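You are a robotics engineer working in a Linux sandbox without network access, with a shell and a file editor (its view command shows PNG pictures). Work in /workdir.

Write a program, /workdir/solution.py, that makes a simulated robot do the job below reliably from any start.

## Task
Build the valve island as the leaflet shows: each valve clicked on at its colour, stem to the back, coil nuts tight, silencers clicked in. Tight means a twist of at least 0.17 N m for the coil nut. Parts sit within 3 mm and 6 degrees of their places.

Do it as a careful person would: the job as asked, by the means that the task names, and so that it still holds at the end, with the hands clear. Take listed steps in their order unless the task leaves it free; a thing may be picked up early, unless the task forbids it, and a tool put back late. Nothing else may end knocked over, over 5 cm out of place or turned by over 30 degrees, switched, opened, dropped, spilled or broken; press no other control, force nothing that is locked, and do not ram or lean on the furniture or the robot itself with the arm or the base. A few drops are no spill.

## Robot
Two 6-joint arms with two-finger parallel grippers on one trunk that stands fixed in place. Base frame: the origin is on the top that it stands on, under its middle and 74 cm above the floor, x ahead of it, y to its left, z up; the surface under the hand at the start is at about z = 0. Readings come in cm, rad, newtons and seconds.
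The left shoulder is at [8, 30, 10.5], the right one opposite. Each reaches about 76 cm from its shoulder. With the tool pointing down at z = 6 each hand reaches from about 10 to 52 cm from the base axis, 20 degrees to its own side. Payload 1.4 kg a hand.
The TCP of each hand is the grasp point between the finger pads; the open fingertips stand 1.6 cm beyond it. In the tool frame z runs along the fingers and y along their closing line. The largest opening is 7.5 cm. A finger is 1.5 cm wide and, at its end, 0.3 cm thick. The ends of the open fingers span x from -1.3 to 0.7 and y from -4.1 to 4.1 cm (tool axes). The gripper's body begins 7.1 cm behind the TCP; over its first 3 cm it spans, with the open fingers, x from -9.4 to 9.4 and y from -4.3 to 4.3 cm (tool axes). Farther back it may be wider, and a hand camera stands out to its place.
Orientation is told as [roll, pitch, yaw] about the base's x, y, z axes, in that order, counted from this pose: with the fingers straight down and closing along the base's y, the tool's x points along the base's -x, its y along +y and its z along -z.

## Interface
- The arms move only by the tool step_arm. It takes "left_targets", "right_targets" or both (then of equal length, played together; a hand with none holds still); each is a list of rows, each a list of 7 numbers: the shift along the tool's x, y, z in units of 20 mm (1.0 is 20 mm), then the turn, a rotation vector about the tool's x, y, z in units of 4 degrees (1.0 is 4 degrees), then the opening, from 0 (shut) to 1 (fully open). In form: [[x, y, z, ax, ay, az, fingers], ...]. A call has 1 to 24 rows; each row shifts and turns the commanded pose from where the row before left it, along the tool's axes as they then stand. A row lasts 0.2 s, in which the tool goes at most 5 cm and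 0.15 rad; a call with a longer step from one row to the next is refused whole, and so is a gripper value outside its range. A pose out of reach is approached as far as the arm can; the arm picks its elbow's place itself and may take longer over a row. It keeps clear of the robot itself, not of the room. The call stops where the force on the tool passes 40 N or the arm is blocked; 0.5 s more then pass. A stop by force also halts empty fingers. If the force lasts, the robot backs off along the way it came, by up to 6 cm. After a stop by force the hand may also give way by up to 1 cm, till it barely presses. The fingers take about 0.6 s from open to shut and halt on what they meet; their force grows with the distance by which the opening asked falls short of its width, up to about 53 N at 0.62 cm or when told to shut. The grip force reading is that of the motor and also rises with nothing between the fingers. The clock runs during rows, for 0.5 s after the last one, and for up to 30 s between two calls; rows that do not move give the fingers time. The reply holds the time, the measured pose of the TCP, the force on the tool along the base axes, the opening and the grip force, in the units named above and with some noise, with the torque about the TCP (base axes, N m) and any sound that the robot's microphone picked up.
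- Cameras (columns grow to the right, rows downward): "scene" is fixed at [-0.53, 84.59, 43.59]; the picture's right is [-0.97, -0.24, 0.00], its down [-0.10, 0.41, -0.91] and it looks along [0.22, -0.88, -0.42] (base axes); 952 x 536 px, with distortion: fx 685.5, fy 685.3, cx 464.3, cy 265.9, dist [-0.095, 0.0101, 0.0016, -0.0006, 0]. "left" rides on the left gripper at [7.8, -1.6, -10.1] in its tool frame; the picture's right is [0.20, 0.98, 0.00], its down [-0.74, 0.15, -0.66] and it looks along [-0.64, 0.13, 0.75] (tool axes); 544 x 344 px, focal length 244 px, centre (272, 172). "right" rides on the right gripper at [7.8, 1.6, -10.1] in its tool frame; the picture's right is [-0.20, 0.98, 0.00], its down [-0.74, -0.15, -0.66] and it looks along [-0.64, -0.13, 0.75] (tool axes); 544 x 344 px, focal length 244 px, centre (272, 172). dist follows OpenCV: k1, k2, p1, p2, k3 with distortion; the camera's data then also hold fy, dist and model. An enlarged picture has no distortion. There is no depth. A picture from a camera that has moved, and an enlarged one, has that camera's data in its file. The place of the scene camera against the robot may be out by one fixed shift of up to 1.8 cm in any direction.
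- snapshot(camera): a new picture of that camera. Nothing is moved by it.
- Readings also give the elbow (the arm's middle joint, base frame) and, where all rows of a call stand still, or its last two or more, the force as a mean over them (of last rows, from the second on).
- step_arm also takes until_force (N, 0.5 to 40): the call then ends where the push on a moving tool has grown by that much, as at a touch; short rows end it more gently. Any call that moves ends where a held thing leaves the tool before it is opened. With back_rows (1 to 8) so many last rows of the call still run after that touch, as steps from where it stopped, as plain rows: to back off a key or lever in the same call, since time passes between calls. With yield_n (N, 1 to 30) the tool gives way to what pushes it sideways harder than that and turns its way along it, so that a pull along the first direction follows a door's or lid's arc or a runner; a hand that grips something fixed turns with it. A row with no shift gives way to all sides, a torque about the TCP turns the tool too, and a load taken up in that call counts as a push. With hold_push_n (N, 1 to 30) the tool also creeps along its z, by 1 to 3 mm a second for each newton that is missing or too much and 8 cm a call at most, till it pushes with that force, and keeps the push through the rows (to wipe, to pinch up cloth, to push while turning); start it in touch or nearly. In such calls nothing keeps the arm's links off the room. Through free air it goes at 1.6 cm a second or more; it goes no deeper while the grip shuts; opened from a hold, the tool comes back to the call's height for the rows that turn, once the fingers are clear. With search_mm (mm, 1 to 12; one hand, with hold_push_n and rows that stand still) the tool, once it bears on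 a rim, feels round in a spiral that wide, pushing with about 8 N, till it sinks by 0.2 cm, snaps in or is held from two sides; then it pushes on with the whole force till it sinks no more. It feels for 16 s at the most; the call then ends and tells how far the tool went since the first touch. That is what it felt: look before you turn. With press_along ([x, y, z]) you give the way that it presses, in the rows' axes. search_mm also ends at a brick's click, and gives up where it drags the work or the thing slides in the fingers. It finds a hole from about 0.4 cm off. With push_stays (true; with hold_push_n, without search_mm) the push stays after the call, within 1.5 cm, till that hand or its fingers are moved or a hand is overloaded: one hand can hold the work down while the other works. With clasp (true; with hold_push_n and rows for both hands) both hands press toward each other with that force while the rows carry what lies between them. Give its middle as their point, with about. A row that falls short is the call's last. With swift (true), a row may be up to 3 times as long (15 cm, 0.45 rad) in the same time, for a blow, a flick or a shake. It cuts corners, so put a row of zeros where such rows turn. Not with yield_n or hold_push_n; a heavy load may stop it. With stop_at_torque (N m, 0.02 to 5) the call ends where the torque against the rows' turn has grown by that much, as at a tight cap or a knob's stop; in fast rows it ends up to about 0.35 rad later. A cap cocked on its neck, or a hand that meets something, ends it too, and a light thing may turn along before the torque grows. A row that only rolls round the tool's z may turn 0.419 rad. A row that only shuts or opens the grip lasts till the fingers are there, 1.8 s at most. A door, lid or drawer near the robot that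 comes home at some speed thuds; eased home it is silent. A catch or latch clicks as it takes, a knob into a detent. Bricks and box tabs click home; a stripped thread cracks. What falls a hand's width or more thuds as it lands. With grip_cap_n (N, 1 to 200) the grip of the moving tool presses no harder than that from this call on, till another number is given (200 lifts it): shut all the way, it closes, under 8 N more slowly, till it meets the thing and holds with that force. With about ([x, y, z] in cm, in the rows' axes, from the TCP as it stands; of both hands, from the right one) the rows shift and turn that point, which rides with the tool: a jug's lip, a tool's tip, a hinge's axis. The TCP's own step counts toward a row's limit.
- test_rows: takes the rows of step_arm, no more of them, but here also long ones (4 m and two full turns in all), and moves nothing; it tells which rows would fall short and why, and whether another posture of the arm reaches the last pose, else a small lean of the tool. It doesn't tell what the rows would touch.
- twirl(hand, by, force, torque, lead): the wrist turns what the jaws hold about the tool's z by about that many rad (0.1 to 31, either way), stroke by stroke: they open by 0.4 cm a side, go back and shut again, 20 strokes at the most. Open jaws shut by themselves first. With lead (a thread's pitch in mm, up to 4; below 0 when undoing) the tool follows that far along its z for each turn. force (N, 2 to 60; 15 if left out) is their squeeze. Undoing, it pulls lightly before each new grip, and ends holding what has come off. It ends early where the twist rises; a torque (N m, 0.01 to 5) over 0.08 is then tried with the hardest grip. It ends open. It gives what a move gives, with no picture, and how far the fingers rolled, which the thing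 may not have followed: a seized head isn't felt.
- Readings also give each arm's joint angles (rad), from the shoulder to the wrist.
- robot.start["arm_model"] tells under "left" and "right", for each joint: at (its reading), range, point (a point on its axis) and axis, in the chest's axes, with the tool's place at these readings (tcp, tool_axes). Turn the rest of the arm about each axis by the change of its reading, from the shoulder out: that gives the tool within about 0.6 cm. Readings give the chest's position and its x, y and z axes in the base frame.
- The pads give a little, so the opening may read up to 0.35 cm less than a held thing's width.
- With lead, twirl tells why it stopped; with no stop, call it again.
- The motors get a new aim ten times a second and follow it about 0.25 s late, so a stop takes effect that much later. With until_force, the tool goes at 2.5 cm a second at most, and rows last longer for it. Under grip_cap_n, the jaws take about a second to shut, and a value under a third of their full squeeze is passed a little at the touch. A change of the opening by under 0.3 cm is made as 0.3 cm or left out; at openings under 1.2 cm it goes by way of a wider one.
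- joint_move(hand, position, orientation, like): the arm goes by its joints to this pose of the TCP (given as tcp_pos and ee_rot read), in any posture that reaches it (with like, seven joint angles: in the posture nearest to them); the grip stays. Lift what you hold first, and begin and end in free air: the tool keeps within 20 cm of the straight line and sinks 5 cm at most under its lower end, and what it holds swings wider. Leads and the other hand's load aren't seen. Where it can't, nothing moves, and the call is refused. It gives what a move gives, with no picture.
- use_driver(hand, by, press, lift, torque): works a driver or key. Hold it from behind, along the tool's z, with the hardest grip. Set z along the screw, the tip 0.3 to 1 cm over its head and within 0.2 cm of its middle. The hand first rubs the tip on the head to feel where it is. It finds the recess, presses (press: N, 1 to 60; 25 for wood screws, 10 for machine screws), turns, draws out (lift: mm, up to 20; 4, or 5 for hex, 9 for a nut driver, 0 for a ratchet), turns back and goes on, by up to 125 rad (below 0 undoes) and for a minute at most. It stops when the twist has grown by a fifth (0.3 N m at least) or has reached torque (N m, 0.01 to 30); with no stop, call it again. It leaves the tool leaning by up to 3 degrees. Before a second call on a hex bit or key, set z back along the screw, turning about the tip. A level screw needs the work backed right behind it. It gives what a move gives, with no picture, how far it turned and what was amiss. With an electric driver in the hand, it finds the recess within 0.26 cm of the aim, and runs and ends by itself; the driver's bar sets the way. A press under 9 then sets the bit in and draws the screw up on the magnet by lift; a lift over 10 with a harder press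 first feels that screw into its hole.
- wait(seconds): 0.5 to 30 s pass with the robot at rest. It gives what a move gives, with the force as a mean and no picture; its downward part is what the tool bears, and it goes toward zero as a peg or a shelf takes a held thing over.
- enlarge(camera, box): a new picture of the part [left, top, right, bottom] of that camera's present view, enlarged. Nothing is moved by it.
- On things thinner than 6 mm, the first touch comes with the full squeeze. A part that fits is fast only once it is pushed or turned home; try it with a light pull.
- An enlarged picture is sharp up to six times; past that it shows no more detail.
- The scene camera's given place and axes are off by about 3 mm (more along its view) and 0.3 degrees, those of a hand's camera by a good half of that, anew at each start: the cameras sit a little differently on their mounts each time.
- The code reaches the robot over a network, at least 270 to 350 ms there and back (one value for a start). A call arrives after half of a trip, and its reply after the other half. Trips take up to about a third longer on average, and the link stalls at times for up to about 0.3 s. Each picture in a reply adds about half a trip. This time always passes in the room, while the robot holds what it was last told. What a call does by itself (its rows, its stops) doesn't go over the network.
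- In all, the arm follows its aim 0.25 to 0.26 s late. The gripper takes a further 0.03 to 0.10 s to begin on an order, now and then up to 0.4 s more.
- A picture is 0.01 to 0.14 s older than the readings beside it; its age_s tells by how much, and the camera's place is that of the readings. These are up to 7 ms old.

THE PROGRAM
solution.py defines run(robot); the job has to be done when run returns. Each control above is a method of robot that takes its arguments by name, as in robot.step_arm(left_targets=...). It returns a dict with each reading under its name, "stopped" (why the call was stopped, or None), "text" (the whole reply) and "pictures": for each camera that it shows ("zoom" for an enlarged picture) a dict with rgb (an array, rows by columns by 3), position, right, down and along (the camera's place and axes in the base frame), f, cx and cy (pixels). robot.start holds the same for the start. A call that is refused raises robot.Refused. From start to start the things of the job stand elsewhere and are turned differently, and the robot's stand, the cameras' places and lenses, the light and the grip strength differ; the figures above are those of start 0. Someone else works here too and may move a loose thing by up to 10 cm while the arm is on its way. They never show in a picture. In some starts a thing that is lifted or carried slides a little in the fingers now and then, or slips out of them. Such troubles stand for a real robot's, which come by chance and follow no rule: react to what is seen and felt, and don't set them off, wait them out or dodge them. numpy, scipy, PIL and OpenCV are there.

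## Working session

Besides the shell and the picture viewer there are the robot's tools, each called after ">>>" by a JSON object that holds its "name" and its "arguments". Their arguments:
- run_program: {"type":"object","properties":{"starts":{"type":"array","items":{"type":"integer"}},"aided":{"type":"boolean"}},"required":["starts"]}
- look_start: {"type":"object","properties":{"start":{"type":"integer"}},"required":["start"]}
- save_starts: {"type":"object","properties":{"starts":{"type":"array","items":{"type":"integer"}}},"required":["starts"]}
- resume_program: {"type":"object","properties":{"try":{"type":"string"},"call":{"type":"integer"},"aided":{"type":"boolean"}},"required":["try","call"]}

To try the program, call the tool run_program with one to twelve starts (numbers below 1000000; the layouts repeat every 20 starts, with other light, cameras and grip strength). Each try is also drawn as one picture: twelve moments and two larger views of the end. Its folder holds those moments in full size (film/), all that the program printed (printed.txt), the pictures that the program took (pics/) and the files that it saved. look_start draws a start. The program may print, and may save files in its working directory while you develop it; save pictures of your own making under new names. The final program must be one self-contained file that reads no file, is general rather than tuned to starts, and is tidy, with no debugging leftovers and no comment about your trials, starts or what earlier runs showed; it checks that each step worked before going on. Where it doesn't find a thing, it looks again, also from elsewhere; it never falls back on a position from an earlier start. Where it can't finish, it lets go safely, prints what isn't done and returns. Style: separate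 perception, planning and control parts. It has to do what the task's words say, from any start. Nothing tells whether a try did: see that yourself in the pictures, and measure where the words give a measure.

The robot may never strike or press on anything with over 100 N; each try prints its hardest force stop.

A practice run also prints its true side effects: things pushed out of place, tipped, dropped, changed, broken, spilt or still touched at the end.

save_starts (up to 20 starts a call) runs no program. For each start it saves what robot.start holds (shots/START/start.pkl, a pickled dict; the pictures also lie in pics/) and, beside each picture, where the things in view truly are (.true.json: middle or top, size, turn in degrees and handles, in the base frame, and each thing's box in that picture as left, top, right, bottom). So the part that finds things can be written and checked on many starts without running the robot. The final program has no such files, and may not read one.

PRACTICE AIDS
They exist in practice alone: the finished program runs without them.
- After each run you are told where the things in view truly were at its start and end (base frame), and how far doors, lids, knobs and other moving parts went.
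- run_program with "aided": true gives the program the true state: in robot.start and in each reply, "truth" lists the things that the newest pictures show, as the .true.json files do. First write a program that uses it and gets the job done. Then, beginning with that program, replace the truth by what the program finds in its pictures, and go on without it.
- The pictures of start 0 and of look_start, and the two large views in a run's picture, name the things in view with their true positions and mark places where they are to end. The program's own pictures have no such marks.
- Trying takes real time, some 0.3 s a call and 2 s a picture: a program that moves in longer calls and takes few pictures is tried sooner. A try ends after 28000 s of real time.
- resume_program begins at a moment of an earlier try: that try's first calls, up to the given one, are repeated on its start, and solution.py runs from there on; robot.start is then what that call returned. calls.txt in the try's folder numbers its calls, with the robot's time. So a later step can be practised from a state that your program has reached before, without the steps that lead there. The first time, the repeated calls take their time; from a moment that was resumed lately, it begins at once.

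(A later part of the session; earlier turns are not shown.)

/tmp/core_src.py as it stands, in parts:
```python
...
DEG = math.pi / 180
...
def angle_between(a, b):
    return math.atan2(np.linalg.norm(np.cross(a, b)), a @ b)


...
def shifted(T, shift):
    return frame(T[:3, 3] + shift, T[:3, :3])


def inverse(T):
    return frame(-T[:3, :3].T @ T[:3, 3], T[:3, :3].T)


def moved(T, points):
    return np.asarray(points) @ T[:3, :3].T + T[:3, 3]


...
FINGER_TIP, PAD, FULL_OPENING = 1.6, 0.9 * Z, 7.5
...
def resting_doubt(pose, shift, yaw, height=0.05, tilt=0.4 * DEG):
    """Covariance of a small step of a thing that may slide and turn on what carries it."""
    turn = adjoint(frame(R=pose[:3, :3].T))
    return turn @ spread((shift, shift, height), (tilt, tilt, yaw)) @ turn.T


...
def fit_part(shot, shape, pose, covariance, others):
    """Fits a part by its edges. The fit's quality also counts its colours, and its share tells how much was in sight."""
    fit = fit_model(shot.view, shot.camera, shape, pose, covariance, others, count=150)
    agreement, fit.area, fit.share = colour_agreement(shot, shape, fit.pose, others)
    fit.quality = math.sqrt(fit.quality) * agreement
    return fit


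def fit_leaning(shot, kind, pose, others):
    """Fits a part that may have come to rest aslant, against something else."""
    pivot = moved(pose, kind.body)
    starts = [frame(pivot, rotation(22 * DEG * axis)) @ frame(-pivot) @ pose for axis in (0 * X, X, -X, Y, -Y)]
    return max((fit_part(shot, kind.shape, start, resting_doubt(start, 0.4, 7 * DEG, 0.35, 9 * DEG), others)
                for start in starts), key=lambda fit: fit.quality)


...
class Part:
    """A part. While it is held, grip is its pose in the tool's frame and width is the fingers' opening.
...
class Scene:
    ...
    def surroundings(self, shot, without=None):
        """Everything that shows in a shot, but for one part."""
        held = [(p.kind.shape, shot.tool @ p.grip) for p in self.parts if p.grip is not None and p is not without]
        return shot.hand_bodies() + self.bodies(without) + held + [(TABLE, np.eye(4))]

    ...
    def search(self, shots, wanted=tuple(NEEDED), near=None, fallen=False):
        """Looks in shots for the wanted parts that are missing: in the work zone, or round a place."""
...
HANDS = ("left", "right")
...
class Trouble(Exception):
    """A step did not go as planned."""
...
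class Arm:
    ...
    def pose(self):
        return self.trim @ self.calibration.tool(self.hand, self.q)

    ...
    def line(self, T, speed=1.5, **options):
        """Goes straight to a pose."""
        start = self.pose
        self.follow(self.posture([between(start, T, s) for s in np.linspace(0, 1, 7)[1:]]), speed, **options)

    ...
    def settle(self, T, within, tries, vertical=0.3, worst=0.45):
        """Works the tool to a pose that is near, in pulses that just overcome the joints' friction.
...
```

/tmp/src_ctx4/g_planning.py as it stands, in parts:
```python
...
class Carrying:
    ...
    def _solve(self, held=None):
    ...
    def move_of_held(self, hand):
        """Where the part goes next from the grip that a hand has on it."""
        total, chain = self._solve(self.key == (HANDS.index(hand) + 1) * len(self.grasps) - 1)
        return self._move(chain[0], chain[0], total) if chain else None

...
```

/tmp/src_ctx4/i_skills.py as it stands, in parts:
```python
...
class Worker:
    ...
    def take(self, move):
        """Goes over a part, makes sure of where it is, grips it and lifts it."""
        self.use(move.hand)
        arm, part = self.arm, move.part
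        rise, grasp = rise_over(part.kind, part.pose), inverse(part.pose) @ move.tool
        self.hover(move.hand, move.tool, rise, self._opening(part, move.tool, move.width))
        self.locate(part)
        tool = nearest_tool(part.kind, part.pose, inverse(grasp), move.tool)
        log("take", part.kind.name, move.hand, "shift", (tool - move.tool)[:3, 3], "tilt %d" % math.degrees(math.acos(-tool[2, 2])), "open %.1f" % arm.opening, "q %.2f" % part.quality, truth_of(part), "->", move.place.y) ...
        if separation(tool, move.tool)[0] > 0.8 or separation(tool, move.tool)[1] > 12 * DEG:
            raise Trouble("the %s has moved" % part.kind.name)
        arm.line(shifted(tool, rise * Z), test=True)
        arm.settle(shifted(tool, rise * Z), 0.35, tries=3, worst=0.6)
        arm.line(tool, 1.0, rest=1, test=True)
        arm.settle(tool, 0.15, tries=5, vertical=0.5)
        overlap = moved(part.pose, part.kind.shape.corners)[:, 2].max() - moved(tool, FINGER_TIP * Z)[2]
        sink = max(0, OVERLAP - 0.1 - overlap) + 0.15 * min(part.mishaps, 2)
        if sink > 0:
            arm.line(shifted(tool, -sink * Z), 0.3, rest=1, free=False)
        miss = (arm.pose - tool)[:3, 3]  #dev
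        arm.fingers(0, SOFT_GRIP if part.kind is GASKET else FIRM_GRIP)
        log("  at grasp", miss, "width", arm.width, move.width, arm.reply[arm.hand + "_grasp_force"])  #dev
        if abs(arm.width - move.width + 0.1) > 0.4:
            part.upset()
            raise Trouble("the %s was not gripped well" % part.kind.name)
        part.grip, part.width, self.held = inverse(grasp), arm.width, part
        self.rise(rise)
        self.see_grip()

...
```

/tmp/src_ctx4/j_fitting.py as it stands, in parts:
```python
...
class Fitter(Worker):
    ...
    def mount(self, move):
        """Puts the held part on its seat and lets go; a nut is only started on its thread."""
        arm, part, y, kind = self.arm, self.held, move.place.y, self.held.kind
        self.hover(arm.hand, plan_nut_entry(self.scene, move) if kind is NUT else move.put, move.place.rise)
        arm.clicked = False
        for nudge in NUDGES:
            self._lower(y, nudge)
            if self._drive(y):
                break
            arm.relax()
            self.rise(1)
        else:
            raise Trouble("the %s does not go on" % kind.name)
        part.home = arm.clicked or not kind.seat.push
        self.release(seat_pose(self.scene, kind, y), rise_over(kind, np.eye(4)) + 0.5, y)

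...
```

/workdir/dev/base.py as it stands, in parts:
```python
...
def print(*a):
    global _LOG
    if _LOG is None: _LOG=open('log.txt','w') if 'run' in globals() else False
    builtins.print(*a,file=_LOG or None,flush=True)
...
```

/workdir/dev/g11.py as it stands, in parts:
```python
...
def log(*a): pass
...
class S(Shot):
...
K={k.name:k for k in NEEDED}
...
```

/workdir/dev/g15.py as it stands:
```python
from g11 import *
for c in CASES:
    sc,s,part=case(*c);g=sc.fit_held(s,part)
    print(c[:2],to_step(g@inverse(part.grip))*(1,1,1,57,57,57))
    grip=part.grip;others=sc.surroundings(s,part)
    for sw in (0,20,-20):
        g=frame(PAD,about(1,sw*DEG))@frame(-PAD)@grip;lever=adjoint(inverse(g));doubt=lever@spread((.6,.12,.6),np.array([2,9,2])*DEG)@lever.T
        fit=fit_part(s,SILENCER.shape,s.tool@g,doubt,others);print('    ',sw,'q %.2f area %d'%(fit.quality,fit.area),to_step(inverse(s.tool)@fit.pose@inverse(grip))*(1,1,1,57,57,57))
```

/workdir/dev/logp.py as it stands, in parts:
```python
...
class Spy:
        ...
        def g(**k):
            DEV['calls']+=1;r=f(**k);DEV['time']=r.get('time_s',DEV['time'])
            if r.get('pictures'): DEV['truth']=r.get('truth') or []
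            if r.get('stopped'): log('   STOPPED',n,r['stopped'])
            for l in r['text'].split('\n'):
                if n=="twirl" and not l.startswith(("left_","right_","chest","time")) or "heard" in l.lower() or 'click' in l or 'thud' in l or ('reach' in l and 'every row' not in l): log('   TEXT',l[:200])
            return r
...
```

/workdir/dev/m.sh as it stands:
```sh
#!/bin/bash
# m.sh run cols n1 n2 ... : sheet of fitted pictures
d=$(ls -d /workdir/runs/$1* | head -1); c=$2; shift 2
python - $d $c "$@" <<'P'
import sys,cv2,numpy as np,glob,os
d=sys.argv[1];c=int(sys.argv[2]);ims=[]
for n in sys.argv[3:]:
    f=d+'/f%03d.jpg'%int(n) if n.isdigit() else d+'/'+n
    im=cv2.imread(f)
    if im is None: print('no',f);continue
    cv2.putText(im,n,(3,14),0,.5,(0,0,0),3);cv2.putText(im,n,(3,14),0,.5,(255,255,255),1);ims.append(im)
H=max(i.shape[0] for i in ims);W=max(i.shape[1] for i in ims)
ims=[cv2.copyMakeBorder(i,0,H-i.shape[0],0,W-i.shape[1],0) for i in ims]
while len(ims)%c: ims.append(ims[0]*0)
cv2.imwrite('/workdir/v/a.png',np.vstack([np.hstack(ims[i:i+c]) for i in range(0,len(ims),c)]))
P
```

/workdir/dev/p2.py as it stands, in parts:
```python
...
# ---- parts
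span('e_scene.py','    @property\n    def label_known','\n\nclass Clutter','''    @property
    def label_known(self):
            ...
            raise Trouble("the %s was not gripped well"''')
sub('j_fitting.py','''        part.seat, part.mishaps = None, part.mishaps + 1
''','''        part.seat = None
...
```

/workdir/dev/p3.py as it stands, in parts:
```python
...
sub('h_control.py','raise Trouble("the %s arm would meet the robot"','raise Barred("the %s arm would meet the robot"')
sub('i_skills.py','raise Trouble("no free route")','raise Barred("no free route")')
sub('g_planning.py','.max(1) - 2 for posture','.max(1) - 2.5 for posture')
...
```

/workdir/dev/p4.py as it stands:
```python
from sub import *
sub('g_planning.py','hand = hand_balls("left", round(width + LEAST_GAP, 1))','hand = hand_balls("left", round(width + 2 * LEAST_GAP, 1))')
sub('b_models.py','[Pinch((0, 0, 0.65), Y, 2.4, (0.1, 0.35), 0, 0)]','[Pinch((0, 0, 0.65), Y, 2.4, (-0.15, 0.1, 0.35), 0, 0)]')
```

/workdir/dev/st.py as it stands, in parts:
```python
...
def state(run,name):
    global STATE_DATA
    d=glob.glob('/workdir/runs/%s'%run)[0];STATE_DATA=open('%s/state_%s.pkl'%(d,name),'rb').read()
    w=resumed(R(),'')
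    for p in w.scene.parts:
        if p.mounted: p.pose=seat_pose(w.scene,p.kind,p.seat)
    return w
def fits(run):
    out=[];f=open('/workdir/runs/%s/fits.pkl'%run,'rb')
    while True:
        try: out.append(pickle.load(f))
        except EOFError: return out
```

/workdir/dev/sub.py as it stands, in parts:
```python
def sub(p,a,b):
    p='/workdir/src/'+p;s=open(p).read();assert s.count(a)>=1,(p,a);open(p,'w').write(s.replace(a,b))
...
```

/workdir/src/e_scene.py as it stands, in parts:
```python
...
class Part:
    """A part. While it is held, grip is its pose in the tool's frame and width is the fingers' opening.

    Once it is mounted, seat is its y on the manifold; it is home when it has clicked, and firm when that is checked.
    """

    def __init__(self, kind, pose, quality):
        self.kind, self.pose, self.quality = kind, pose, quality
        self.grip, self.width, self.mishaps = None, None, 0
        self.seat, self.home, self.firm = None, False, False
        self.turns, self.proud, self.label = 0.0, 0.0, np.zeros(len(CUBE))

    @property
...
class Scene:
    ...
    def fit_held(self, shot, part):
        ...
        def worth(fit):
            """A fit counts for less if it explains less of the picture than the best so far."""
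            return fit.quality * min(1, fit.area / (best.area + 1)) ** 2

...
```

```bash
cd /workdir/dev; python - <<'E'
from sub import *
sub('e_scene.py','(best.area + 1)) ** 2','(best.area + 1)) ** 3')
sub('e_scene.py','''        self.grip, self.width, self.mishaps = None, None, 0
''','''        self.grip, self.width, self.balked, self.mishaps = None, None, False, 0
''')
sub('e_scene.py','''    """A part. While it is held, grip is its pose in the tool's frame and width is the fingers' opening.

''','''    """A part. While it is held, grip is its pose in the tool's frame and width is the fingers' opening.

    It has balked if it would not go on from that grip.
''')
sub('g_planning.py','''        total, chain = self._solve(self.key == (HANDS.index(hand) + 1) * len(self.grasps) - 1)
''','''        held = self.key == (HANDS.index(hand) + 1) * len(self.grasps) - 1
        self.cost[held & self.final] += 20 * self.part.balked
        total, chain = self._solve(held)
''')
sub('j_fitting.py','''        else:
            raise Trouble("the %s does not go on" % kind.name)''','''        else:
            part.balked = True
            raise Trouble("the %s does not go on" % kind.name)''')
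sub('i_skills.py','''        part.grip, part.width, self.held = inverse(grasp), arm.width, part
''','''        part.grip, part.width, part.balked, self.held = inverse(grasp), arm.width, False, part
''')
sub('i_skills.py','''        arm.line(shifted(tool, rise * Z), test=True)
        arm.settle(shifted(tool, rise * Z), 0.35, tries=3, worst=0.6)
        arm.line(tool, 1.0, rest=1, test=True)
        arm.settle(tool, 0.15, tries=5, vertical=0.5)
        overlap = moved(part.pose, part.kind.shape.corners)[:, 2].max() - moved(tool, FINGER_TIP * Z)[2]
''','''        overlap = moved(part.pose, part.kind.shape.corners)[:, 2].max() - moved(tool, FINGER_TIP * Z)[2]
        gap = arm.opening - move.width
        for height in (rise, overlap + 0.6) if gap < 1.3 else (rise,):
            arm.line(shifted(tool, height * Z), test=True)
            arm.settle(shifted(tool, height * Z), gap / 6, tries=3, worst=0.6)
        arm.line(tool, 1.0, rest=1, test=True)
        arm.settle(tool, 0.15, tries=5, vertical=0.5)
''')
E
python g15.py | grep "^("; cd ../runs; for s in 113 119; do grep -n -B8 -A8 "cannot be mounted" 053_start$s/log.txt | cut -c1-200; done
```

```text
('053_start114', 120) [-0.335 -0.006  0.387  0.028 -0.784 -0.014]
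('053_start116', 112) [-0.381  0.028 -0.08   0.143  0.208  0.166]
('052_start103', 119) [ 0.005 -0.001 -0.007 -0.055 -0.005 -0.056]
('053_start109', 118) [-0.004 -0.001  0.007 -0.047 -0.032 -0.049]
('052_start25', 127) [-0.006 -0.001  0.008 -0.051 -0.025 -0.052]
('052_start29', 118) [-0.005 -0.001  0.008 -0.069 -0.036 -0.071]
('053_start105', 119) [ 0.006 -0.001 -0.008 -0.054  0.019 -0.055]
('052_start102', 112) [ 0.     0.     0.    -0.036 -0.023 -0.036]
('051_start29', 144) [-0.002  0.     0.003 -0.072 -0.015 -0.072]
73-[568 c278 p52]   grip q 0.83 share 1.00 [-0.   -0.01 -0.   -0.04 -0.1   0.02]
74-[594 c290 p53] take blue valve right shift [0.97 0.86 0.1 ] tilt 52 open 7.5 q 0.65 TRUTH [38.3, 22.6, 1.6] yaw -150.0 tilt 90 err [0.99 0.81 0.1 ] -> None
75-[594 c290 p53] TROUBLE the blue valve has moved
76-[594 c290 p53] STATE t290
77-[598 c293 p54] take blue valve right shift [-0.03 -0.19 -0.01] tilt 52 open 7.5 q 0.66 TRUTH [38.3, 22.6, 1.6] yaw -150.0 tilt 90 err [0.96 0.61 0.09] -> None
78-[605 c298 p54]   at grasp [ 0.05 -0.12 -0.11] width 5.59 5.6 51.4
79-[608 c300 p55]   grip q 0.81 share 1.00 [ 0.22  0.   -1.16  0.08 -0.22  0.29]
80-[611 c303 p56]   grip q 0.79 share 1.00 [ 0.02  0.   -0.01  0.28  0.2   0.24]
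81:[620 c308 p56] TROUBLE the blue valve cannot be mounted from its grip
82-[620 c308 p56] STATE t308
83-[634 c315 p57] find blue valve [37.75 22.22  0.  ] 1 0
84-[652 c322 p58] leaning 0.41 0.80 [ 0.7   0.31 -2.57]
85-[652 c322 p58] take blue valve right shift [0.36 0.05 0.46] tilt 52 open 7.5 q 0.80 TRUTH [37.0, 21.5, 1.6] yaw -150.0 tilt 90 err [-0.01  0.09  0.39] -> None
86-[664 c330 p58]   at grasp [-0.04 -0.1  -0.16] width 5.56 5.6 51.2
87-[667 c332 p59]   grip q 0.79 share 1.00 [-0.16  0.   -0.09  0.05 -0.1   0.19]
88-[678 c336 p60]   grip q 0.81 share 1.00 [ 0.09 -0.    0.14  0.37 -1.39  0.29]
89-[698 c345 p61] leaning 0.81 0.83 [-0.43 -0.13 -0.08]
8-[200 c76 p22]   over [-0.01  0.01  1.41  0.37  0.04 -0.02] TRUTH [29.2, 3.6, 4.3] yaw -90.0 tilt 0 err [-0.06  0.01 -0.09]
9-[204 c78 p22]   entered [-0.04  0.09  0.39  0.47  0.   -0.52] [-0.4, 1.4, 4.4]
10-[210 c82 p23]   off seat gasket q 0.92 0.92 share 0.97 [ 0.    0.03 -0.    0.04 -0.02 -0.64] TRUTH [29.2, 3.6, 2.8] yaw -91.0 tilt 0 err [-0.06  0.02 -0.  ]
11-[210 c82 p23] STATE p1
12-[216 c86 p24] take gasket left shift [0.32 0.01 0.03] tilt 15 open 5.0 q 0.94 TRUTH [48.2, 2.8, 1.6] yaw -90.0 tilt 0 err [0.14 0.03 0.02] -> 0.0
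13-[224 c91 p24]   at grasp [-0.04 -0.09 -0.12] width 2.95 3.0 12.4
14-[226 c93 p25]   grip q 0.77 share 0.99 [-0.22  0.09 -0.51  2.61 -0.29 -2.94]
15-[232 c96 p26]   grip q 0.85 share 0.99 [ 0.04 -0.01 -0.06  0.7   0.1   0.  ]
16:[240 c101 p26] TROUBLE the gasket cannot be mounted from its grip
17-[240 c101 p26] STATE t101
18-[247 c105 p27] find gasket [20.   2.3  0. ] 1 0
19-[263 c111 p28] take gasket right shift [ 0.4  -0.06  0.06] tilt 22 open 5.0 q 0.90 TRUTH [48.2, -3.2, 1.6] yaw -90.0 tilt 0 err [ 0.24 -0.03  0.07] -> -5.8
20-[274 c118 p28]   at grasp [0.1  0.03 0.05] width 2.93 3.0 12.8
21-[276 c120 p29]   grip q 0.73 share 0.98 [ 0.2   0.09 -0.14  2.66  0.35 -2.05]
22-[281 c123 p30]   grip q 0.88 share 1.00 [ 0.02 -0.04 -0.01  0.6  -0.06  0.05]
23-[289 c127 p30]     unsettled [0.04 0.09 0.11] 3 [0.75 0.09 2.04 0.76 1.78 0.73]
24-[289 c128 p31]   grip q 0.90 share 0.99 [ 0.01 -0.   -0.02  0.24 -0.04  0.09]
```

```bash
cd /workdir; dev/m.sh 053_start113 2 53 54 58 55; grep -h "^\[.*take " runs/05[23]*/log.txt | sed -E 's/.*take ([a-z ]+) (left|right) .* q ([0-9.]+) TRUTH.*err (.*) ->.*/\3 \1 \4/' | sort -n | head -40
```

```text
0.58 gasket [-1.07 -0.1  -0.02]
0.64 red valve [ 0.17  0.52 -0.08]
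0.65 blue valve [0.99 0.81 0.1 ]
0.66 blue valve [0.96 0.61 0.09]
0.66 red valve [1.04 0.02 0.18]
0.66 red valve [1.08 0.21 0.12]
0.67 gasket [-0.1  -0.74 -0.65]
0.67 silencer [0.37 0.34 0.21]
0.68 silencer [ 0.15  0.29 -0.03]
0.70 silencer [-0.13 -0.35 -0.02]
0.71 coil nut [ 0.2   0.12 -0.06]
0.71 gasket [0.52 0.4  0.06]
0.72 coil nut [-0.43  0.03 -0.04]
0.72 red valve [ 0.31  0.34 -0.1 ]
0.72 silencer [-0.05  0.21 -0.04]
0.73 red valve [-0.11  0.09 -0.11]
0.73 silencer [ 0.01 -0.14  0.02]
0.73 silencer [ 0.86 -0.83 -1.02]
0.74 coil [-0.34 -0.1  -0.09]
0.74 coil nut [-0.04  0.17 -0.04]
0.74 red valve [ 0.08  0.31 -0.09]
0.74 red valve [ 0.11  0.1  -0.03]
0.74 red valve [ 0.13 -0.05 -0.14]
0.74 red valve [-0.1   0.27 -0.1 ]
0.74 silencer [ 0.12 -0.15 -0.07]
0.74 silencer [ 0.2   0.07 -0.14]
0.74 silencer [-0.07 -0.19  0.17]
0.75 coil nut [-0.25  0.4  -0.04]
0.75 coil nut [-0.5  -0.05 -0.04]
0.75 gasket [-0.04 -0.11  0.05]
0.75 silencer [ 0.09 -0.16 -0.  ]
0.75 yellow valve [ 0.19  0.15 -0.1 ]
0.76 blue valve [-0.32  0.12  0.12]
0.76 coil nut [-0.02  0.05 -0.02]
0.76 coil nut [-0.05  0.27 -0.06]
0.76 red valve [ 0.05  0.01 -0.04]
0.76 red valve [ 0.11  0.26 -0.09]
0.76 red valve [-0.2   0.22  0.12]
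0.76 red valve [-0.46  0.12 -0.07]
0.76 silencer [ 0.11 -0.04 -0.09]
```

View /workdir/v/a.png

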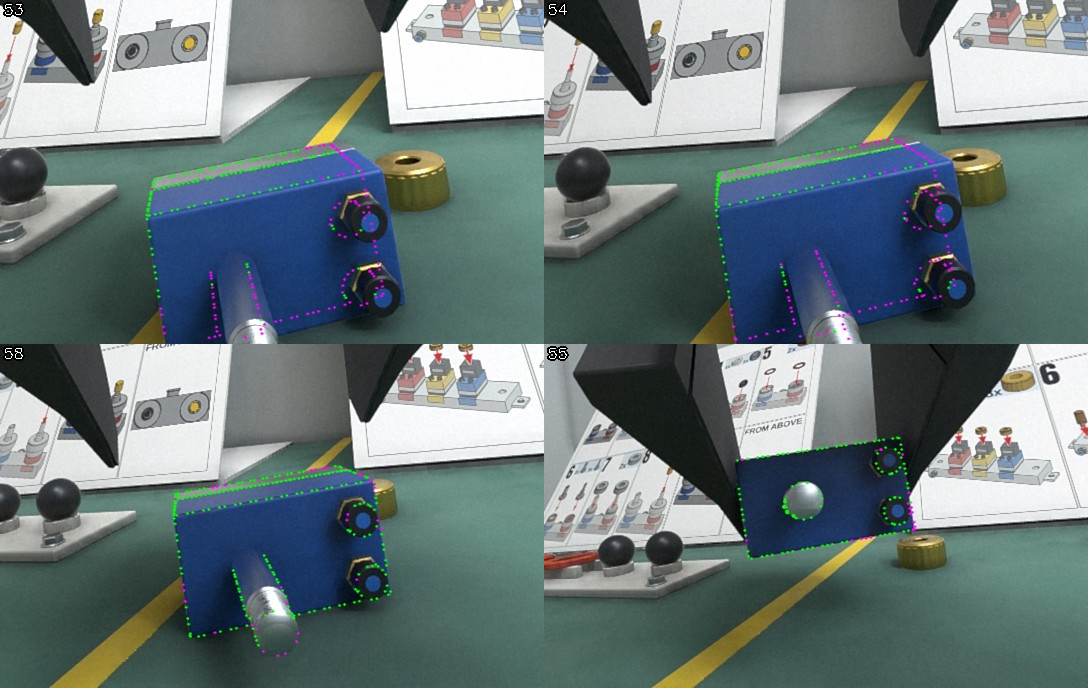

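```bash
cd /workdir/dev; cat > g16.py <<'E'
from g11 import *
import re
for d in sorted(glob.glob('/workdir/runs/05[23]*')):
    run=os.path.basename(d);F=None
    for l in open(d+'/log.txt'):
        m=re.search(r'p(\d+)\] take (.*) (left|right) shift \[(.*?)\] tilt (\d+).* q ([0-9.]+) TRUTH (\[.*?\]) yaw .* tilt (\d+)',l)
        if not m or float(m[6])>=.77: continue
        F=F or fits(run);f=[f for f in F if f['n']==int(m[1]) and f['name']==m[2]][-1];s=S(f);sc=state(run,'survey').scene;kind=K[m[2]]
        sc.parts=[Part(K[k],p,1) for k,p in f['parts'] if np.linalg.norm(p[:3,3]-f['pose'][:3,3])>2.2]
        prior=shifted(f['pose'],-np.array(m[4].split(),float));others=sc.surroundings(s)
        a=fit_leaning(s,kind,prior,others);b=fit_part(s,kind.shape,prior,resting_doubt(prior,.4,6*DEG,.35,2*DEG),others);t=np.array(eval(m[7]))
        print(run,m[1],m[2],'hand tilt',m[5],'q',m[6],moved(f['pose'],kind.shape.middle)-t,*['| %.2f %s tilt %d'%(x.quality,moved(x.pose,kind.shape.middle)-t,57*angle_between(x.pose[2,:3],f['pose'][2,:3])) for x in (a,b)])
E
python g16.py 2>&1 | sed 's/  */ /g'
```

```text
052_start100 39 red valve hand tilt 37 q 0.76 [-0.202 0.22 0.116] | 0.80 [-0.276 0.382 0.082] tilt 7 | 0.79 [-0.167 0.206 0.302] tilt 0
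052_start100 113 silencer hand tilt 14 q 0.76 [ 0.35 -0.114 -0.015] | 0.78 [ 0.325 -0.1 -0.152] tilt 0 | 0.78 [ 0.323 -0.098 -0.155] tilt 0
052_start102 111 silencer hand tilt 45 q 0.72 [-0.049 0.206 -0.041] | 0.72 [-0.068 0.191 -0.026] tilt 12 | 0.70 [-0.009 0.261 -0.065] tilt 0
052_start103 39 red valve hand tilt 0 q 0.72 [ 0.307 0.343 -0.097] | 0.72 [ 0.328 0.319 -0.185] tilt 0 | 0.73 [ 0.33 0.319 -0.184] tilt 0
052_start103 118 silencer hand tilt 45 q 0.74 [-0.066 -0.193 0.169] | 0.76 [-0.084 -0.201 0.196] tilt 0 | 0.77 [-0.088 -0.202 0.198] tilt 0
052_start106 40 red valve hand tilt 0 q 0.74 [ 0.082 0.311 -0.092] | 0.75 [ 0.111 0.297 -0.195] tilt 0 | 0.75 [ 0.113 0.296 -0.197] tilt 0
052_start107 145 gasket hand tilt 58 q 0.67 [-0.096 -0.737 -0.653] | 0.76 [-0.131 -0.955 -0.833] tilt 20 | 0.70 [-0.239 -1.491 -1.137] tilt 3
052_start107 146 gasket hand tilt 80 q 0.71 [0.525 0.404 0.062] | 0.90 [0.435 0.164 0.012] tilt 24 | 0.67 [ 0.263 -0.572 -0.139] tilt 0
052_start108 35 red valve hand tilt 15 q 0.74 [ 0.132 -0.047 -0.139] | 0.75 [ 0.135 -0.039 -0.154] tilt 0 | 0.74 [ 0.133 -0.047 -0.168] tilt 0
052_start108 112 silencer hand tilt 44 q 0.76 [ 0.147 -0.741 0.313] | 0.87 [-0.031 -0.46 0.401] tilt 18 | 0.88 [-0.033 -0.457 0.399] tilt 1
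052_start110 41 red valve hand tilt 0 q 0.76 [ 0.115 0.256 -0.087] | 0.77 [ 0.128 0.2 -0.237] tilt 0 | 0.77 [ 0.117 0.232 -0.162] tilt 0
052_start110 88 coil nut hand tilt 0 q 0.76 [-0.048 0.27 -0.064] | 0.78 [-0.05 0.384 -0.26 ] tilt 0 | 0.76 [-0.046 0.377 -0.253] tilt 0
052_start111 70 coil hand tilt 7 q 0.74 [-0.342 -0.103 -0.092] | 0.93 [-0.37 -0.437 -0.541] tilt 1 | 0.90 [-0.371 -0.437 -0.541] tilt 1
052_start111 98 coil nut hand tilt 7 q 0.75 [-0.253 0.404 -0.04 ] | 0.86 [-0.137 0.132 0.42 ] tilt 1 | 0.87 [-0.133 0.129 0.424] tilt 0
052_start111 107 silencer hand tilt 0 q 0.74 [ 0.124 -0.146 -0.065] | 0.87 [ 0.073 -0.365 -0.452] tilt 22 | 0.85 [ 0.07 -0.372 -0.462] tilt 0
052_start111 115 silencer hand tilt 20 q 0.70 [-0.131 -0.354 -0.022] | 0.79 [ 0.23 -0.352 -0.365] tilt 2 | 0.78 [ 0.231 -0.354 -0.368] tilt 0
052_start25 53 blue valve hand tilt 37 q 0.76 [-0.32 0.116 0.117] | 0.80 [-0.295 0.15 0.307] tilt 1 | 0.79 [-0.288 0.138 0.318] tilt 0
052_start25 109 coil nut hand tilt 7 q 0.75 [-0.498 -0.054 -0.039] | 0.88 [-0.208 0.031 0.798] tilt 1 | 0.88 [-0.202 0.029 0.81 ] tilt 1
052_start29 19 gasket hand tilt 7 q 0.58 [-1.068 -0.096 -0.018] | 0.73 [-1.273 -0.099 0.113] tilt 30 | 0.48 [-1.422 -0.097 -0.062] tilt 0
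052_start29 92 coil nut hand tilt 0 q 0.71 [ 0.196 0.115 -0.062] | 0.80 [0.029 0.22 0.378] tilt 0 | 0.80 [0.034 0.218 0.37 ] tilt 0
052_start29 125 silencer hand tilt 17 q 0.73 [ 0.857 -0.828 -1.021] | 0.75 [ 0.767 -0.675 -1.001] tilt 5 | 0.74 [ 0.813 -0.776 -0.951] tilt 0
053_start105 101 coil nut hand tilt 7 q 0.72 [-0.429 0.032 -0.04 ] | 0.90 [-0.122 0.122 0.841] tilt 0 | 0.89 [-0.119 0.123 0.849] tilt 0
053_start109 29 gasket hand tilt 22 q 0.75 [-0.037 -0.106 0.053] | 0.60 [ 0.478 -0.104 0.08 ] tilt 0 | 0.56 [ 1.03 -0.103 0.113] tilt 1
053_start109 41 red valve hand tilt 0 q 0.73 [-0.114 0.089 -0.108] | 0.76 [-0.078 0.059 -0.22 ] tilt 0 | 0.74 [-0.084 0.061 -0.21 ] tilt 0
053_start109 42 red valve hand tilt 0 q 0.74 [-0.095 0.271 -0.104] | 0.74 [-0.097 0.272 -0.097] tilt 0 | 0.74 [-0.097 0.272 -0.097] tilt 0
053_start109 93 coil nut hand tilt 0 q 0.76 [-0.019 0.053 -0.025] | 0.81 [-0.146 0.144 0.237] tilt 0 | 0.80 [-0.143 0.138 0.228] tilt 0
053_start109 117 silencer hand tilt 45 q 0.76 [-0.024 -0.253 -0.052] | 0.79 [ 0.023 -0.208 -0.079] tilt 16 | 0.78 [ 0.023 -0.211 -0.075] tilt 0
053_start112 37 red valve hand tilt 52 q 0.66 [1.082 0.212 0.12 ] | 0.84 [-0.046 -0.08 0.443] tilt 0 | 0.83 [-0.038 -0.076 0.44 ] tilt 0
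053_start112 38 red valve hand tilt 52 q 0.66 [1.039 0.022 0.179] | 0.81 [ 0.183 -0.177 0.422] tilt 0 | 0.82 [ 0.185 -0.177 0.422] tilt 0
053_start113 53 blue valve hand tilt 52 q 0.65 [0.991 0.806 0.095] | 0.87 [-0.012 0.076 0.456] tilt 0 | 0.86 [-0.015 0.071 0.415] tilt 1
053_start113 54 blue valve hand tilt 52 q 0.66 [0.96 0.613 0.085] | 0.85 [0.079 0.016 0.379] tilt 0 | 0.85 [0.073 0.007 0.34 ] tilt 0
053_start113 123 silencer hand tilt 20 q 0.73 [ 0.01 -0.139 0.02 ] | 0.74 [-0.061 -0.118 0.092] tilt 1 | 0.74 [-0.032 -0.124 0.065] tilt 1
053_start114 108 silencer hand tilt 15 q 0.76 [ 0.339 0.031 -0.008] | 0.77 [ 0.325 0.064 -0.148] tilt 0 | 0.77 [ 0.325 0.064 -0.148] tilt 0
053_start114 119 silencer hand tilt 45 q 0.74 [ 0.202 0.066 -0.143] | 0.81 [ 0.315 0.223 -0.198] tilt 6 | 0.82 [ 0.398 0.327 -0.255] tilt 0
053_start115 107 silencer hand tilt 22 q 0.75 [ 0.088 -0.157 -0.005] | 0.76 [ 0.091 -0.156 0.025] tilt 0 | 0.76 [ 0.091 -0.156 0.025] tilt 0
053_start116 41 red valve hand tilt 0 q 0.74 [ 0.107 0.102 -0.031] | 0.76 [0.016 0.038 0.234] tilt 1 | 0.75 [0.052 0.063 0.125] tilt 1
053_start116 46 yellow valve hand tilt 0 q 0.75 [ 0.186 0.152 -0.098] | 0.74 [ 0.141 0.14 -0.005] tilt 1 | 0.74 [ 0.145 0.141 -0.014] tilt 1
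053_start117 36 red valve hand tilt 37 q 0.76 [-0.456 0.124 -0.068] | 0.79 [-0.466 0.133 -0.135] tilt 0 | 0.80 [-0.475 0.147 -0.124] tilt 1
053_start117 39 red valve hand tilt 0 q 0.64 [ 0.166 0.523 -0.076] | 0.64 [ 0.178 0.511 -0.115] tilt 0 | 0.65 [ 0.189 0.502 -0.155] tilt 0
053_start117 47 yellow valve hand tilt 37 q 0.76 [-0.526 0.174 -0.047] | 0.78 [-0.542 0.178 -0.12 ] tilt 0 | 0.77 [-0.54 0.172 -0.125] tilt 0
053_start117 116 silencer hand tilt 10 q 0.76 [ 0.105 -0.043 -0.092] | 0.81 [ 0.196 0.071 -0.3 ] tilt 18 | 0.80 [ 0.178 0.056 -0.263] tilt 0
053_start117 119 silencer hand tilt 37 q 0.67 [0.368 0.343 0.208] | 0.72 [0.257 0.287 0.276] tilt 7 | 0.70 [0.255 0.287 0.277] tilt 0
053_start118 40 red valve hand tilt 0 q 0.76 [ 0.046 0.011 -0.044] | 0.75 [-0.02 0. 0.127] tilt 1 | 0.74 [-0.001 0.004 0.074] tilt 0
053_start118 48 yellow valve hand tilt 37 q 0.76 [-0.411 0.05 0.003] | 0.76 [-0.417 0.035 0.011] tilt 0 | 0.76 [-0.419 0.052 -0.008] tilt 0
053_start118 51 yellow valve hand tilt 0 q 0.76 [-0.027 0.305 -0.048] | 0.79 [-0.042 0.31 -0.01 ] tilt 0 | 0.79 [-0.041 0.309 -0.014] tilt 0
053_start118 115 silencer hand tilt 14 q 0.68 [ 0.151 0.287 -0.027] | 0.69 [ 0.143 0.322 -0.173] tilt 0 | 0.69 [ 0.143 0.322 -0.172] tilt 0
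053_start120 73 coil nut hand tilt 0 q 0.74 [-0.039 0.173 -0.038] | 0.75 [-0.046 0.233 0.059] tilt 1 | 0.75 [-0.042 0.213 0.028] tilt 0
```

```bash
cd /workdir/runs; for c in 052_start111:70 052_start111:98 052_start111:107 052_start111:115 052_start25:109 052_start29:92 053_start105:101 053_start112:38 052_start108:112; do echo $c; grep -A4 "p${c#*:}\] take" ${c%:*}/log.txt | cut -c1-150; done
```

```text
052_start111:70
[701 c356 p70] take coil right shift [-0.23 -0.39 -0.06] tilt 7 open 4.8 q 0.74 TRUTH [36.7, -24.1, 1.4] yaw 107.0 tilt 0 err [-0.34 -0.1  -0.09] -> 0
[708 c361 p70]   at grasp [-0.01 -0.1   0.04] width 2.75 2.8 54.4
[711 c363 p71]   grip q 0.83 share 0.93 [ 0.08 -0.47  0.55  0.95 -0.66 -0.02]
[721 c367 p72]   grip q 0.83 share 0.96 [-0.2   0.22  0.13 -0.33  0.7   0.42]
[724 c369 p73]   grip q 0.87 share 0.97 [-0.    0.09  0.04  0.18 -1.3  -0.12]
052_start111:98
[1508 c652 p98] take coil nut right shift [-0.27  0.48  0.02] tilt 7 open 4.4 q 0.75 TRUTH [12.2, 9.9, 0.7] yaw 90.0 tilt 0 err [-0.25  0.4  -0.04] ->
[1522 c661 p98]     unsettled [-0.12 -0.18 -0.22] 5 [ 1.44  0.59  1.43  1.01  1.46 -0.71]
[1523 c662 p98]   at grasp [0.12 0.18 0.22] width 2.25 2.4 54.7
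[1526 c664 p99]   grip q 0.88 share 0.97 [ 0.2  -0.1  -0.25  0.05 -0.18  0.01]
[1534 c668 p100]   grip q 0.88 share 0.97 [ 0.02  0.01 -0.05 -0.2   0.12  0.03]
052_start111:107
[1858 c769 p107] take silencer right shift [ 0.27  0.09 -0.09] tilt 0 open 7.0 q 0.74 TRUTH [33.0, -18.7, 0.9] yaw 6.0 tilt 91 err [ 0.12 -0.15 -0.07]
[1865 c774 p107]   at grasp [0.08 0.04 0.07] width 4.89 5.0 54.2
[1868 c776 p108]   grip q 0.91 share 0.99 [-0.06 -0.07  0.44 -0.06 -0.1  -0.04]
[1872 c779 p109]   grip q 0.91 share 0.99 [-0.04 -0.02  0.06 -0.09 -0.08  0.05]
[1899 c790 p110] take silencer left shift [-0.03 -0.21 -0.11] tilt 45 open 3.8 q 0.88 TRUTH [28.6, 0.0, 0.9] yaw 147.0 tilt 91 err [-0.1  -0.31 -0.05]
052_start111:115
[1965 c823 p115] take silencer right shift [-0.01  0.01 -0.05] tilt 20 open 5.7 q 0.70 TRUTH [41.8, -8.0, 0.9] yaw -79.0 tilt 91 err [-0.13 -0.35 -0.0
[1975 c829 p115]   at grasp [0.04 0.   0.15] width 4.89 5.0 53.8
[1977 c831 p116]   grip q 0.75 share 0.99 [-0.09 -0.14  0.57 -0.98 -0.57 -1.02]
[1981 c834 p117]   grip q 0.89 share 0.99 [-0.01 -0.01  0.02 -0.25 -0.01  0.06]
[1997 c842 p118] leaning 0.50 0.85 [-0.33 -0.01  2.85]
052_start25:109
[1507 c659 p109] take coil nut right shift [-0.41 -0.1   0.03] tilt 7 open 4.4 q 0.75 TRUTH [2.9, 16.5, 0.7] yaw -3.0 tilt 0 err [-0.5  -0.05 -0.04] -
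[1520 c668 p109]     unsettled [-0.21  0.05 -0.39] 5 [ 1.81  0.73  1.25  1.08  1.71 -1.89]
[1521 c669 p109]   at grasp [ 0.21 -0.05  0.39] width 2.17 2.4 55.2
[1524 c671 p110]   grip q 0.86 share 0.94 [ 0.13 -0.03 -0.29  0.05 -0.75  0.  ]
[1543 c675 p111]   grip q 0.86 share 0.95 [ 0.1   0.01 -0.13 -0.11 -0.71 -0.01]
052_start29:92
[1189 c559 p92] take coil nut right shift [ 0.34  0.19 -0.01] tilt 0 open 4.4 q 0.71 TRUTH [15.4, 16.1, 0.7] yaw -77.0 tilt 0 err [ 0.2   0.12 -0.06] 
[1204 c569 p92]     unsettled [-0.01  0.17  0.02] 5 [1.25 0.83 1.08 1.28 1.55 1.66]
[1206 c570 p92]   at grasp [ 0.01 -0.17 -0.02] width 2.25 2.4 57.7
[1209 c572 p93]   grip q 0.88 share 0.97 [ 0.17 -0.03 -0.39  0.2   0.88  0.  ]
[1215 c575 p94]   grip q 0.86 share 0.97 [ 0.04  0.05 -0.07  0.2   0.52  0.01]
053_start105:101
[1628 c686 p101] take coil nut right shift [-0.38 -0.07  0.02] tilt 7 open 4.4 q 0.72 TRUTH [2.9, 16.5, 0.7] yaw -3.0 tilt 0 err [-0.43  0.03 -0.04] -
[1641 c695 p101]     unsettled [-0.14  0.05 -0.71] 5 [ 1.81  0.73  1.25  1.07  1.71 -1.89]
[1642 c696 p101]   at grasp [ 0.14 -0.05  0.71] width 2.14 2.4 55.5
[1645 c698 p102]   grip q 0.87 share 0.91 [-0.09  0.06 -0.03  0.09 -1.12  0.02]
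[1661 c702 p103]   grip q 0.90 share 0.91 [ 0.02  0.   -0.06 -0.11 -0.45 -0.02]
053_start112:38
[355 c169 p38] take red valve right shift [-0.05 -0.19  0.06] tilt 52 open 7.5 q 0.66 TRUTH [21.7, 14.8, 1.6] yaw -149.0 tilt 90 err [1.04 0.02 0.18] 
[365 c176 p38]   at grasp [-0.01  0.1   0.14] width 5.63 5.6 53.2
[367 c178 p39]   grip q 0.76 share 1.00 [ 0.42  0.   -0.9  -1.08  1.25 -0.28]
[376 c182 p40]   grip q 0.80 share 1.00 [ 0.06  0.03 -0.1  -1.04 -0.5  -0.64]
[397 c191 p41] take red valve right shift [ 0.34  0.03 -0.03] tilt 0 open 5.2 q 0.83 TRUTH [20.2, -17.1, 3.4] yaw -70.0 tilt 0 err [ 0.14 -0.23 -0.08]
052_start108:112
[1830 c781 p112] take silencer left shift [-0.3  -0.82  0.29] tilt 44 open 3.8 q 0.76 TRUTH [29.0, -14.1, 0.9] yaw -161.0 tilt 91 err [ 0.15 -0.74  0.
[1830 c781 p112] TROUBLE the silencer has moved
[1833 c784 p113] take silencer left shift [-0.25  0.32  0.07] tilt 45 open 3.8 q 0.87 TRUTH [29.0, -14.1, 0.9] yaw -161.0 tilt 91 err [-0.1  -0.43  0.
[1841 c790 p113]   at grasp [ 0.   -0.08  0.11] width 1.63 1.8 59.9
[1843 c792 p114]   grip q 0.76 share 0.92 [ 0.15 -0.1   0.04 -0.23 -1.58 -0.32]
```

```bash
cd /workdir/dev; cat > g17.py <<'E'
from g11 import *
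import re,collections
R=collections.defaultdict(list)
for d in sorted(glob.glob('/workdir/runs/053*'))+sorted(glob.glob('/workdir/runs/052*'))[:6]:
    run=os.path.basename(d);F=fits(run);L=open(d+'/log.txt').read().split('\n');sc=state(run,'survey').scene
    for i,l in enumerate(L):
        m=re.search(r'p(\d+)\] take (.*) (left|right) shift \[(.*?)\] tilt (\d+).* q ([0-9.]+) TRUTH (\[.*?\]) yaw .* tilt (\d+)',l)
        if not m: continue
        nx=[x for x in L[i+1:i+5] if 'unsettled' not in x][:2]
        if 'at grasp' not in nx[0] or 'grip q' not in nx[1]: continue
        miss=np.array(re.search(r'grasp \[(.*?)\]',nx[0])[1].split(),float);g=np.array(re.search(r'share \S+ \[(.*?)\]',nx[1])[1].split(),float)
        f=[f for f in F if f['n']==int(m[1]) and f['name']==m[2]][-1];s=S(f);kind=K[m[2]]
        sc.parts=[Part(K[k],p,1) for k,p in f['parts'] if np.linalg.norm(p[:3,3]-f['pose'][:3,3])>2.2]
        prior=shifted(f['pose'],-np.array(m[4].split(),float));others=sc.surroundings(s)
        b=fit_part(s,kind.shape,prior,resting_doubt(prior,.4,6*DEG,.3,1*DEG),others)
        d=(moved(b.pose,kind.body)-moved(f['pose'],kind.body))@f['tool'][:3,:3]
        e=g[:3]+miss@f['tool'][:3,:3]
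        R[m[2].split()[-1]].append((*e,*d,b.quality-f['q']))
pickle.dump(dict(R),open('/tmp/g17.pkl','wb'))
for k,r in R.items():
    r=np.array(r);e,d=r[:,:3],r[:,3:6]
    print(k,len(r),'rigid mean',e.mean(0),'sd',e.std(0),'max',abs(e).max(0),'| loose mean',(e-d).mean(0),'sd',(e-d).std(0),'max',abs(e-d).max(0),'gain',np.percentile(r[:,6],(0,10,50,90)))
E
python g17.py
```

```text
gasket 55 rigid mean [-0.051  0.043 -0.145] sd [0.096 0.112 0.112] max [0.313 0.341 0.41 ] | loose mean [-0.051  0.043 -0.147] sd [0.092 0.111 0.116] max [0.287 0.339 0.417] gain [-0.043 -0.002  0.002  0.012]
valve 117 rigid mean [ 0.04   0.062 -0.005] sd [0.151 0.127 0.173] max [1.196 0.408 1.107] | loose mean [0.037 0.06  0.007] sd [0.147 0.128 0.092] max [1.2   0.399 0.649] gain [-0.024 -0.007  0.006  0.023]
coil 53 rigid mean [ 0.009  0.008 -0.056] sd [0.116 0.104 0.08 ] max [0.42  0.255 0.283] | loose mean [ 0.012  0.013 -0.064] sd [0.111 0.105 0.052] max [0.404 0.243 0.18 ] gain [-0.017 -0.003  0.003  0.025]
nut 48 rigid mean [-0.003  0.052 -0.02 ] sd [0.114 0.093 0.156] max [0.224 0.401 0.723] | loose mean [-0.013  0.047 -0.005] sd [0.094 0.089 0.056] max [0.219 0.396 0.131] gain [-0.012 -0.005  0.007  0.027]
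silencer 38 rigid mean [-0.023 -0.001  0.036] sd [0.135 0.11  0.147] max [0.351 0.248 0.7  ] | loose mean [ 0.011  0.006 -0.036] sd [0.128 0.108 0.111] max [0.331 0.233 0.391] gain [-0.021 -0.008  0.01   0.035]
```

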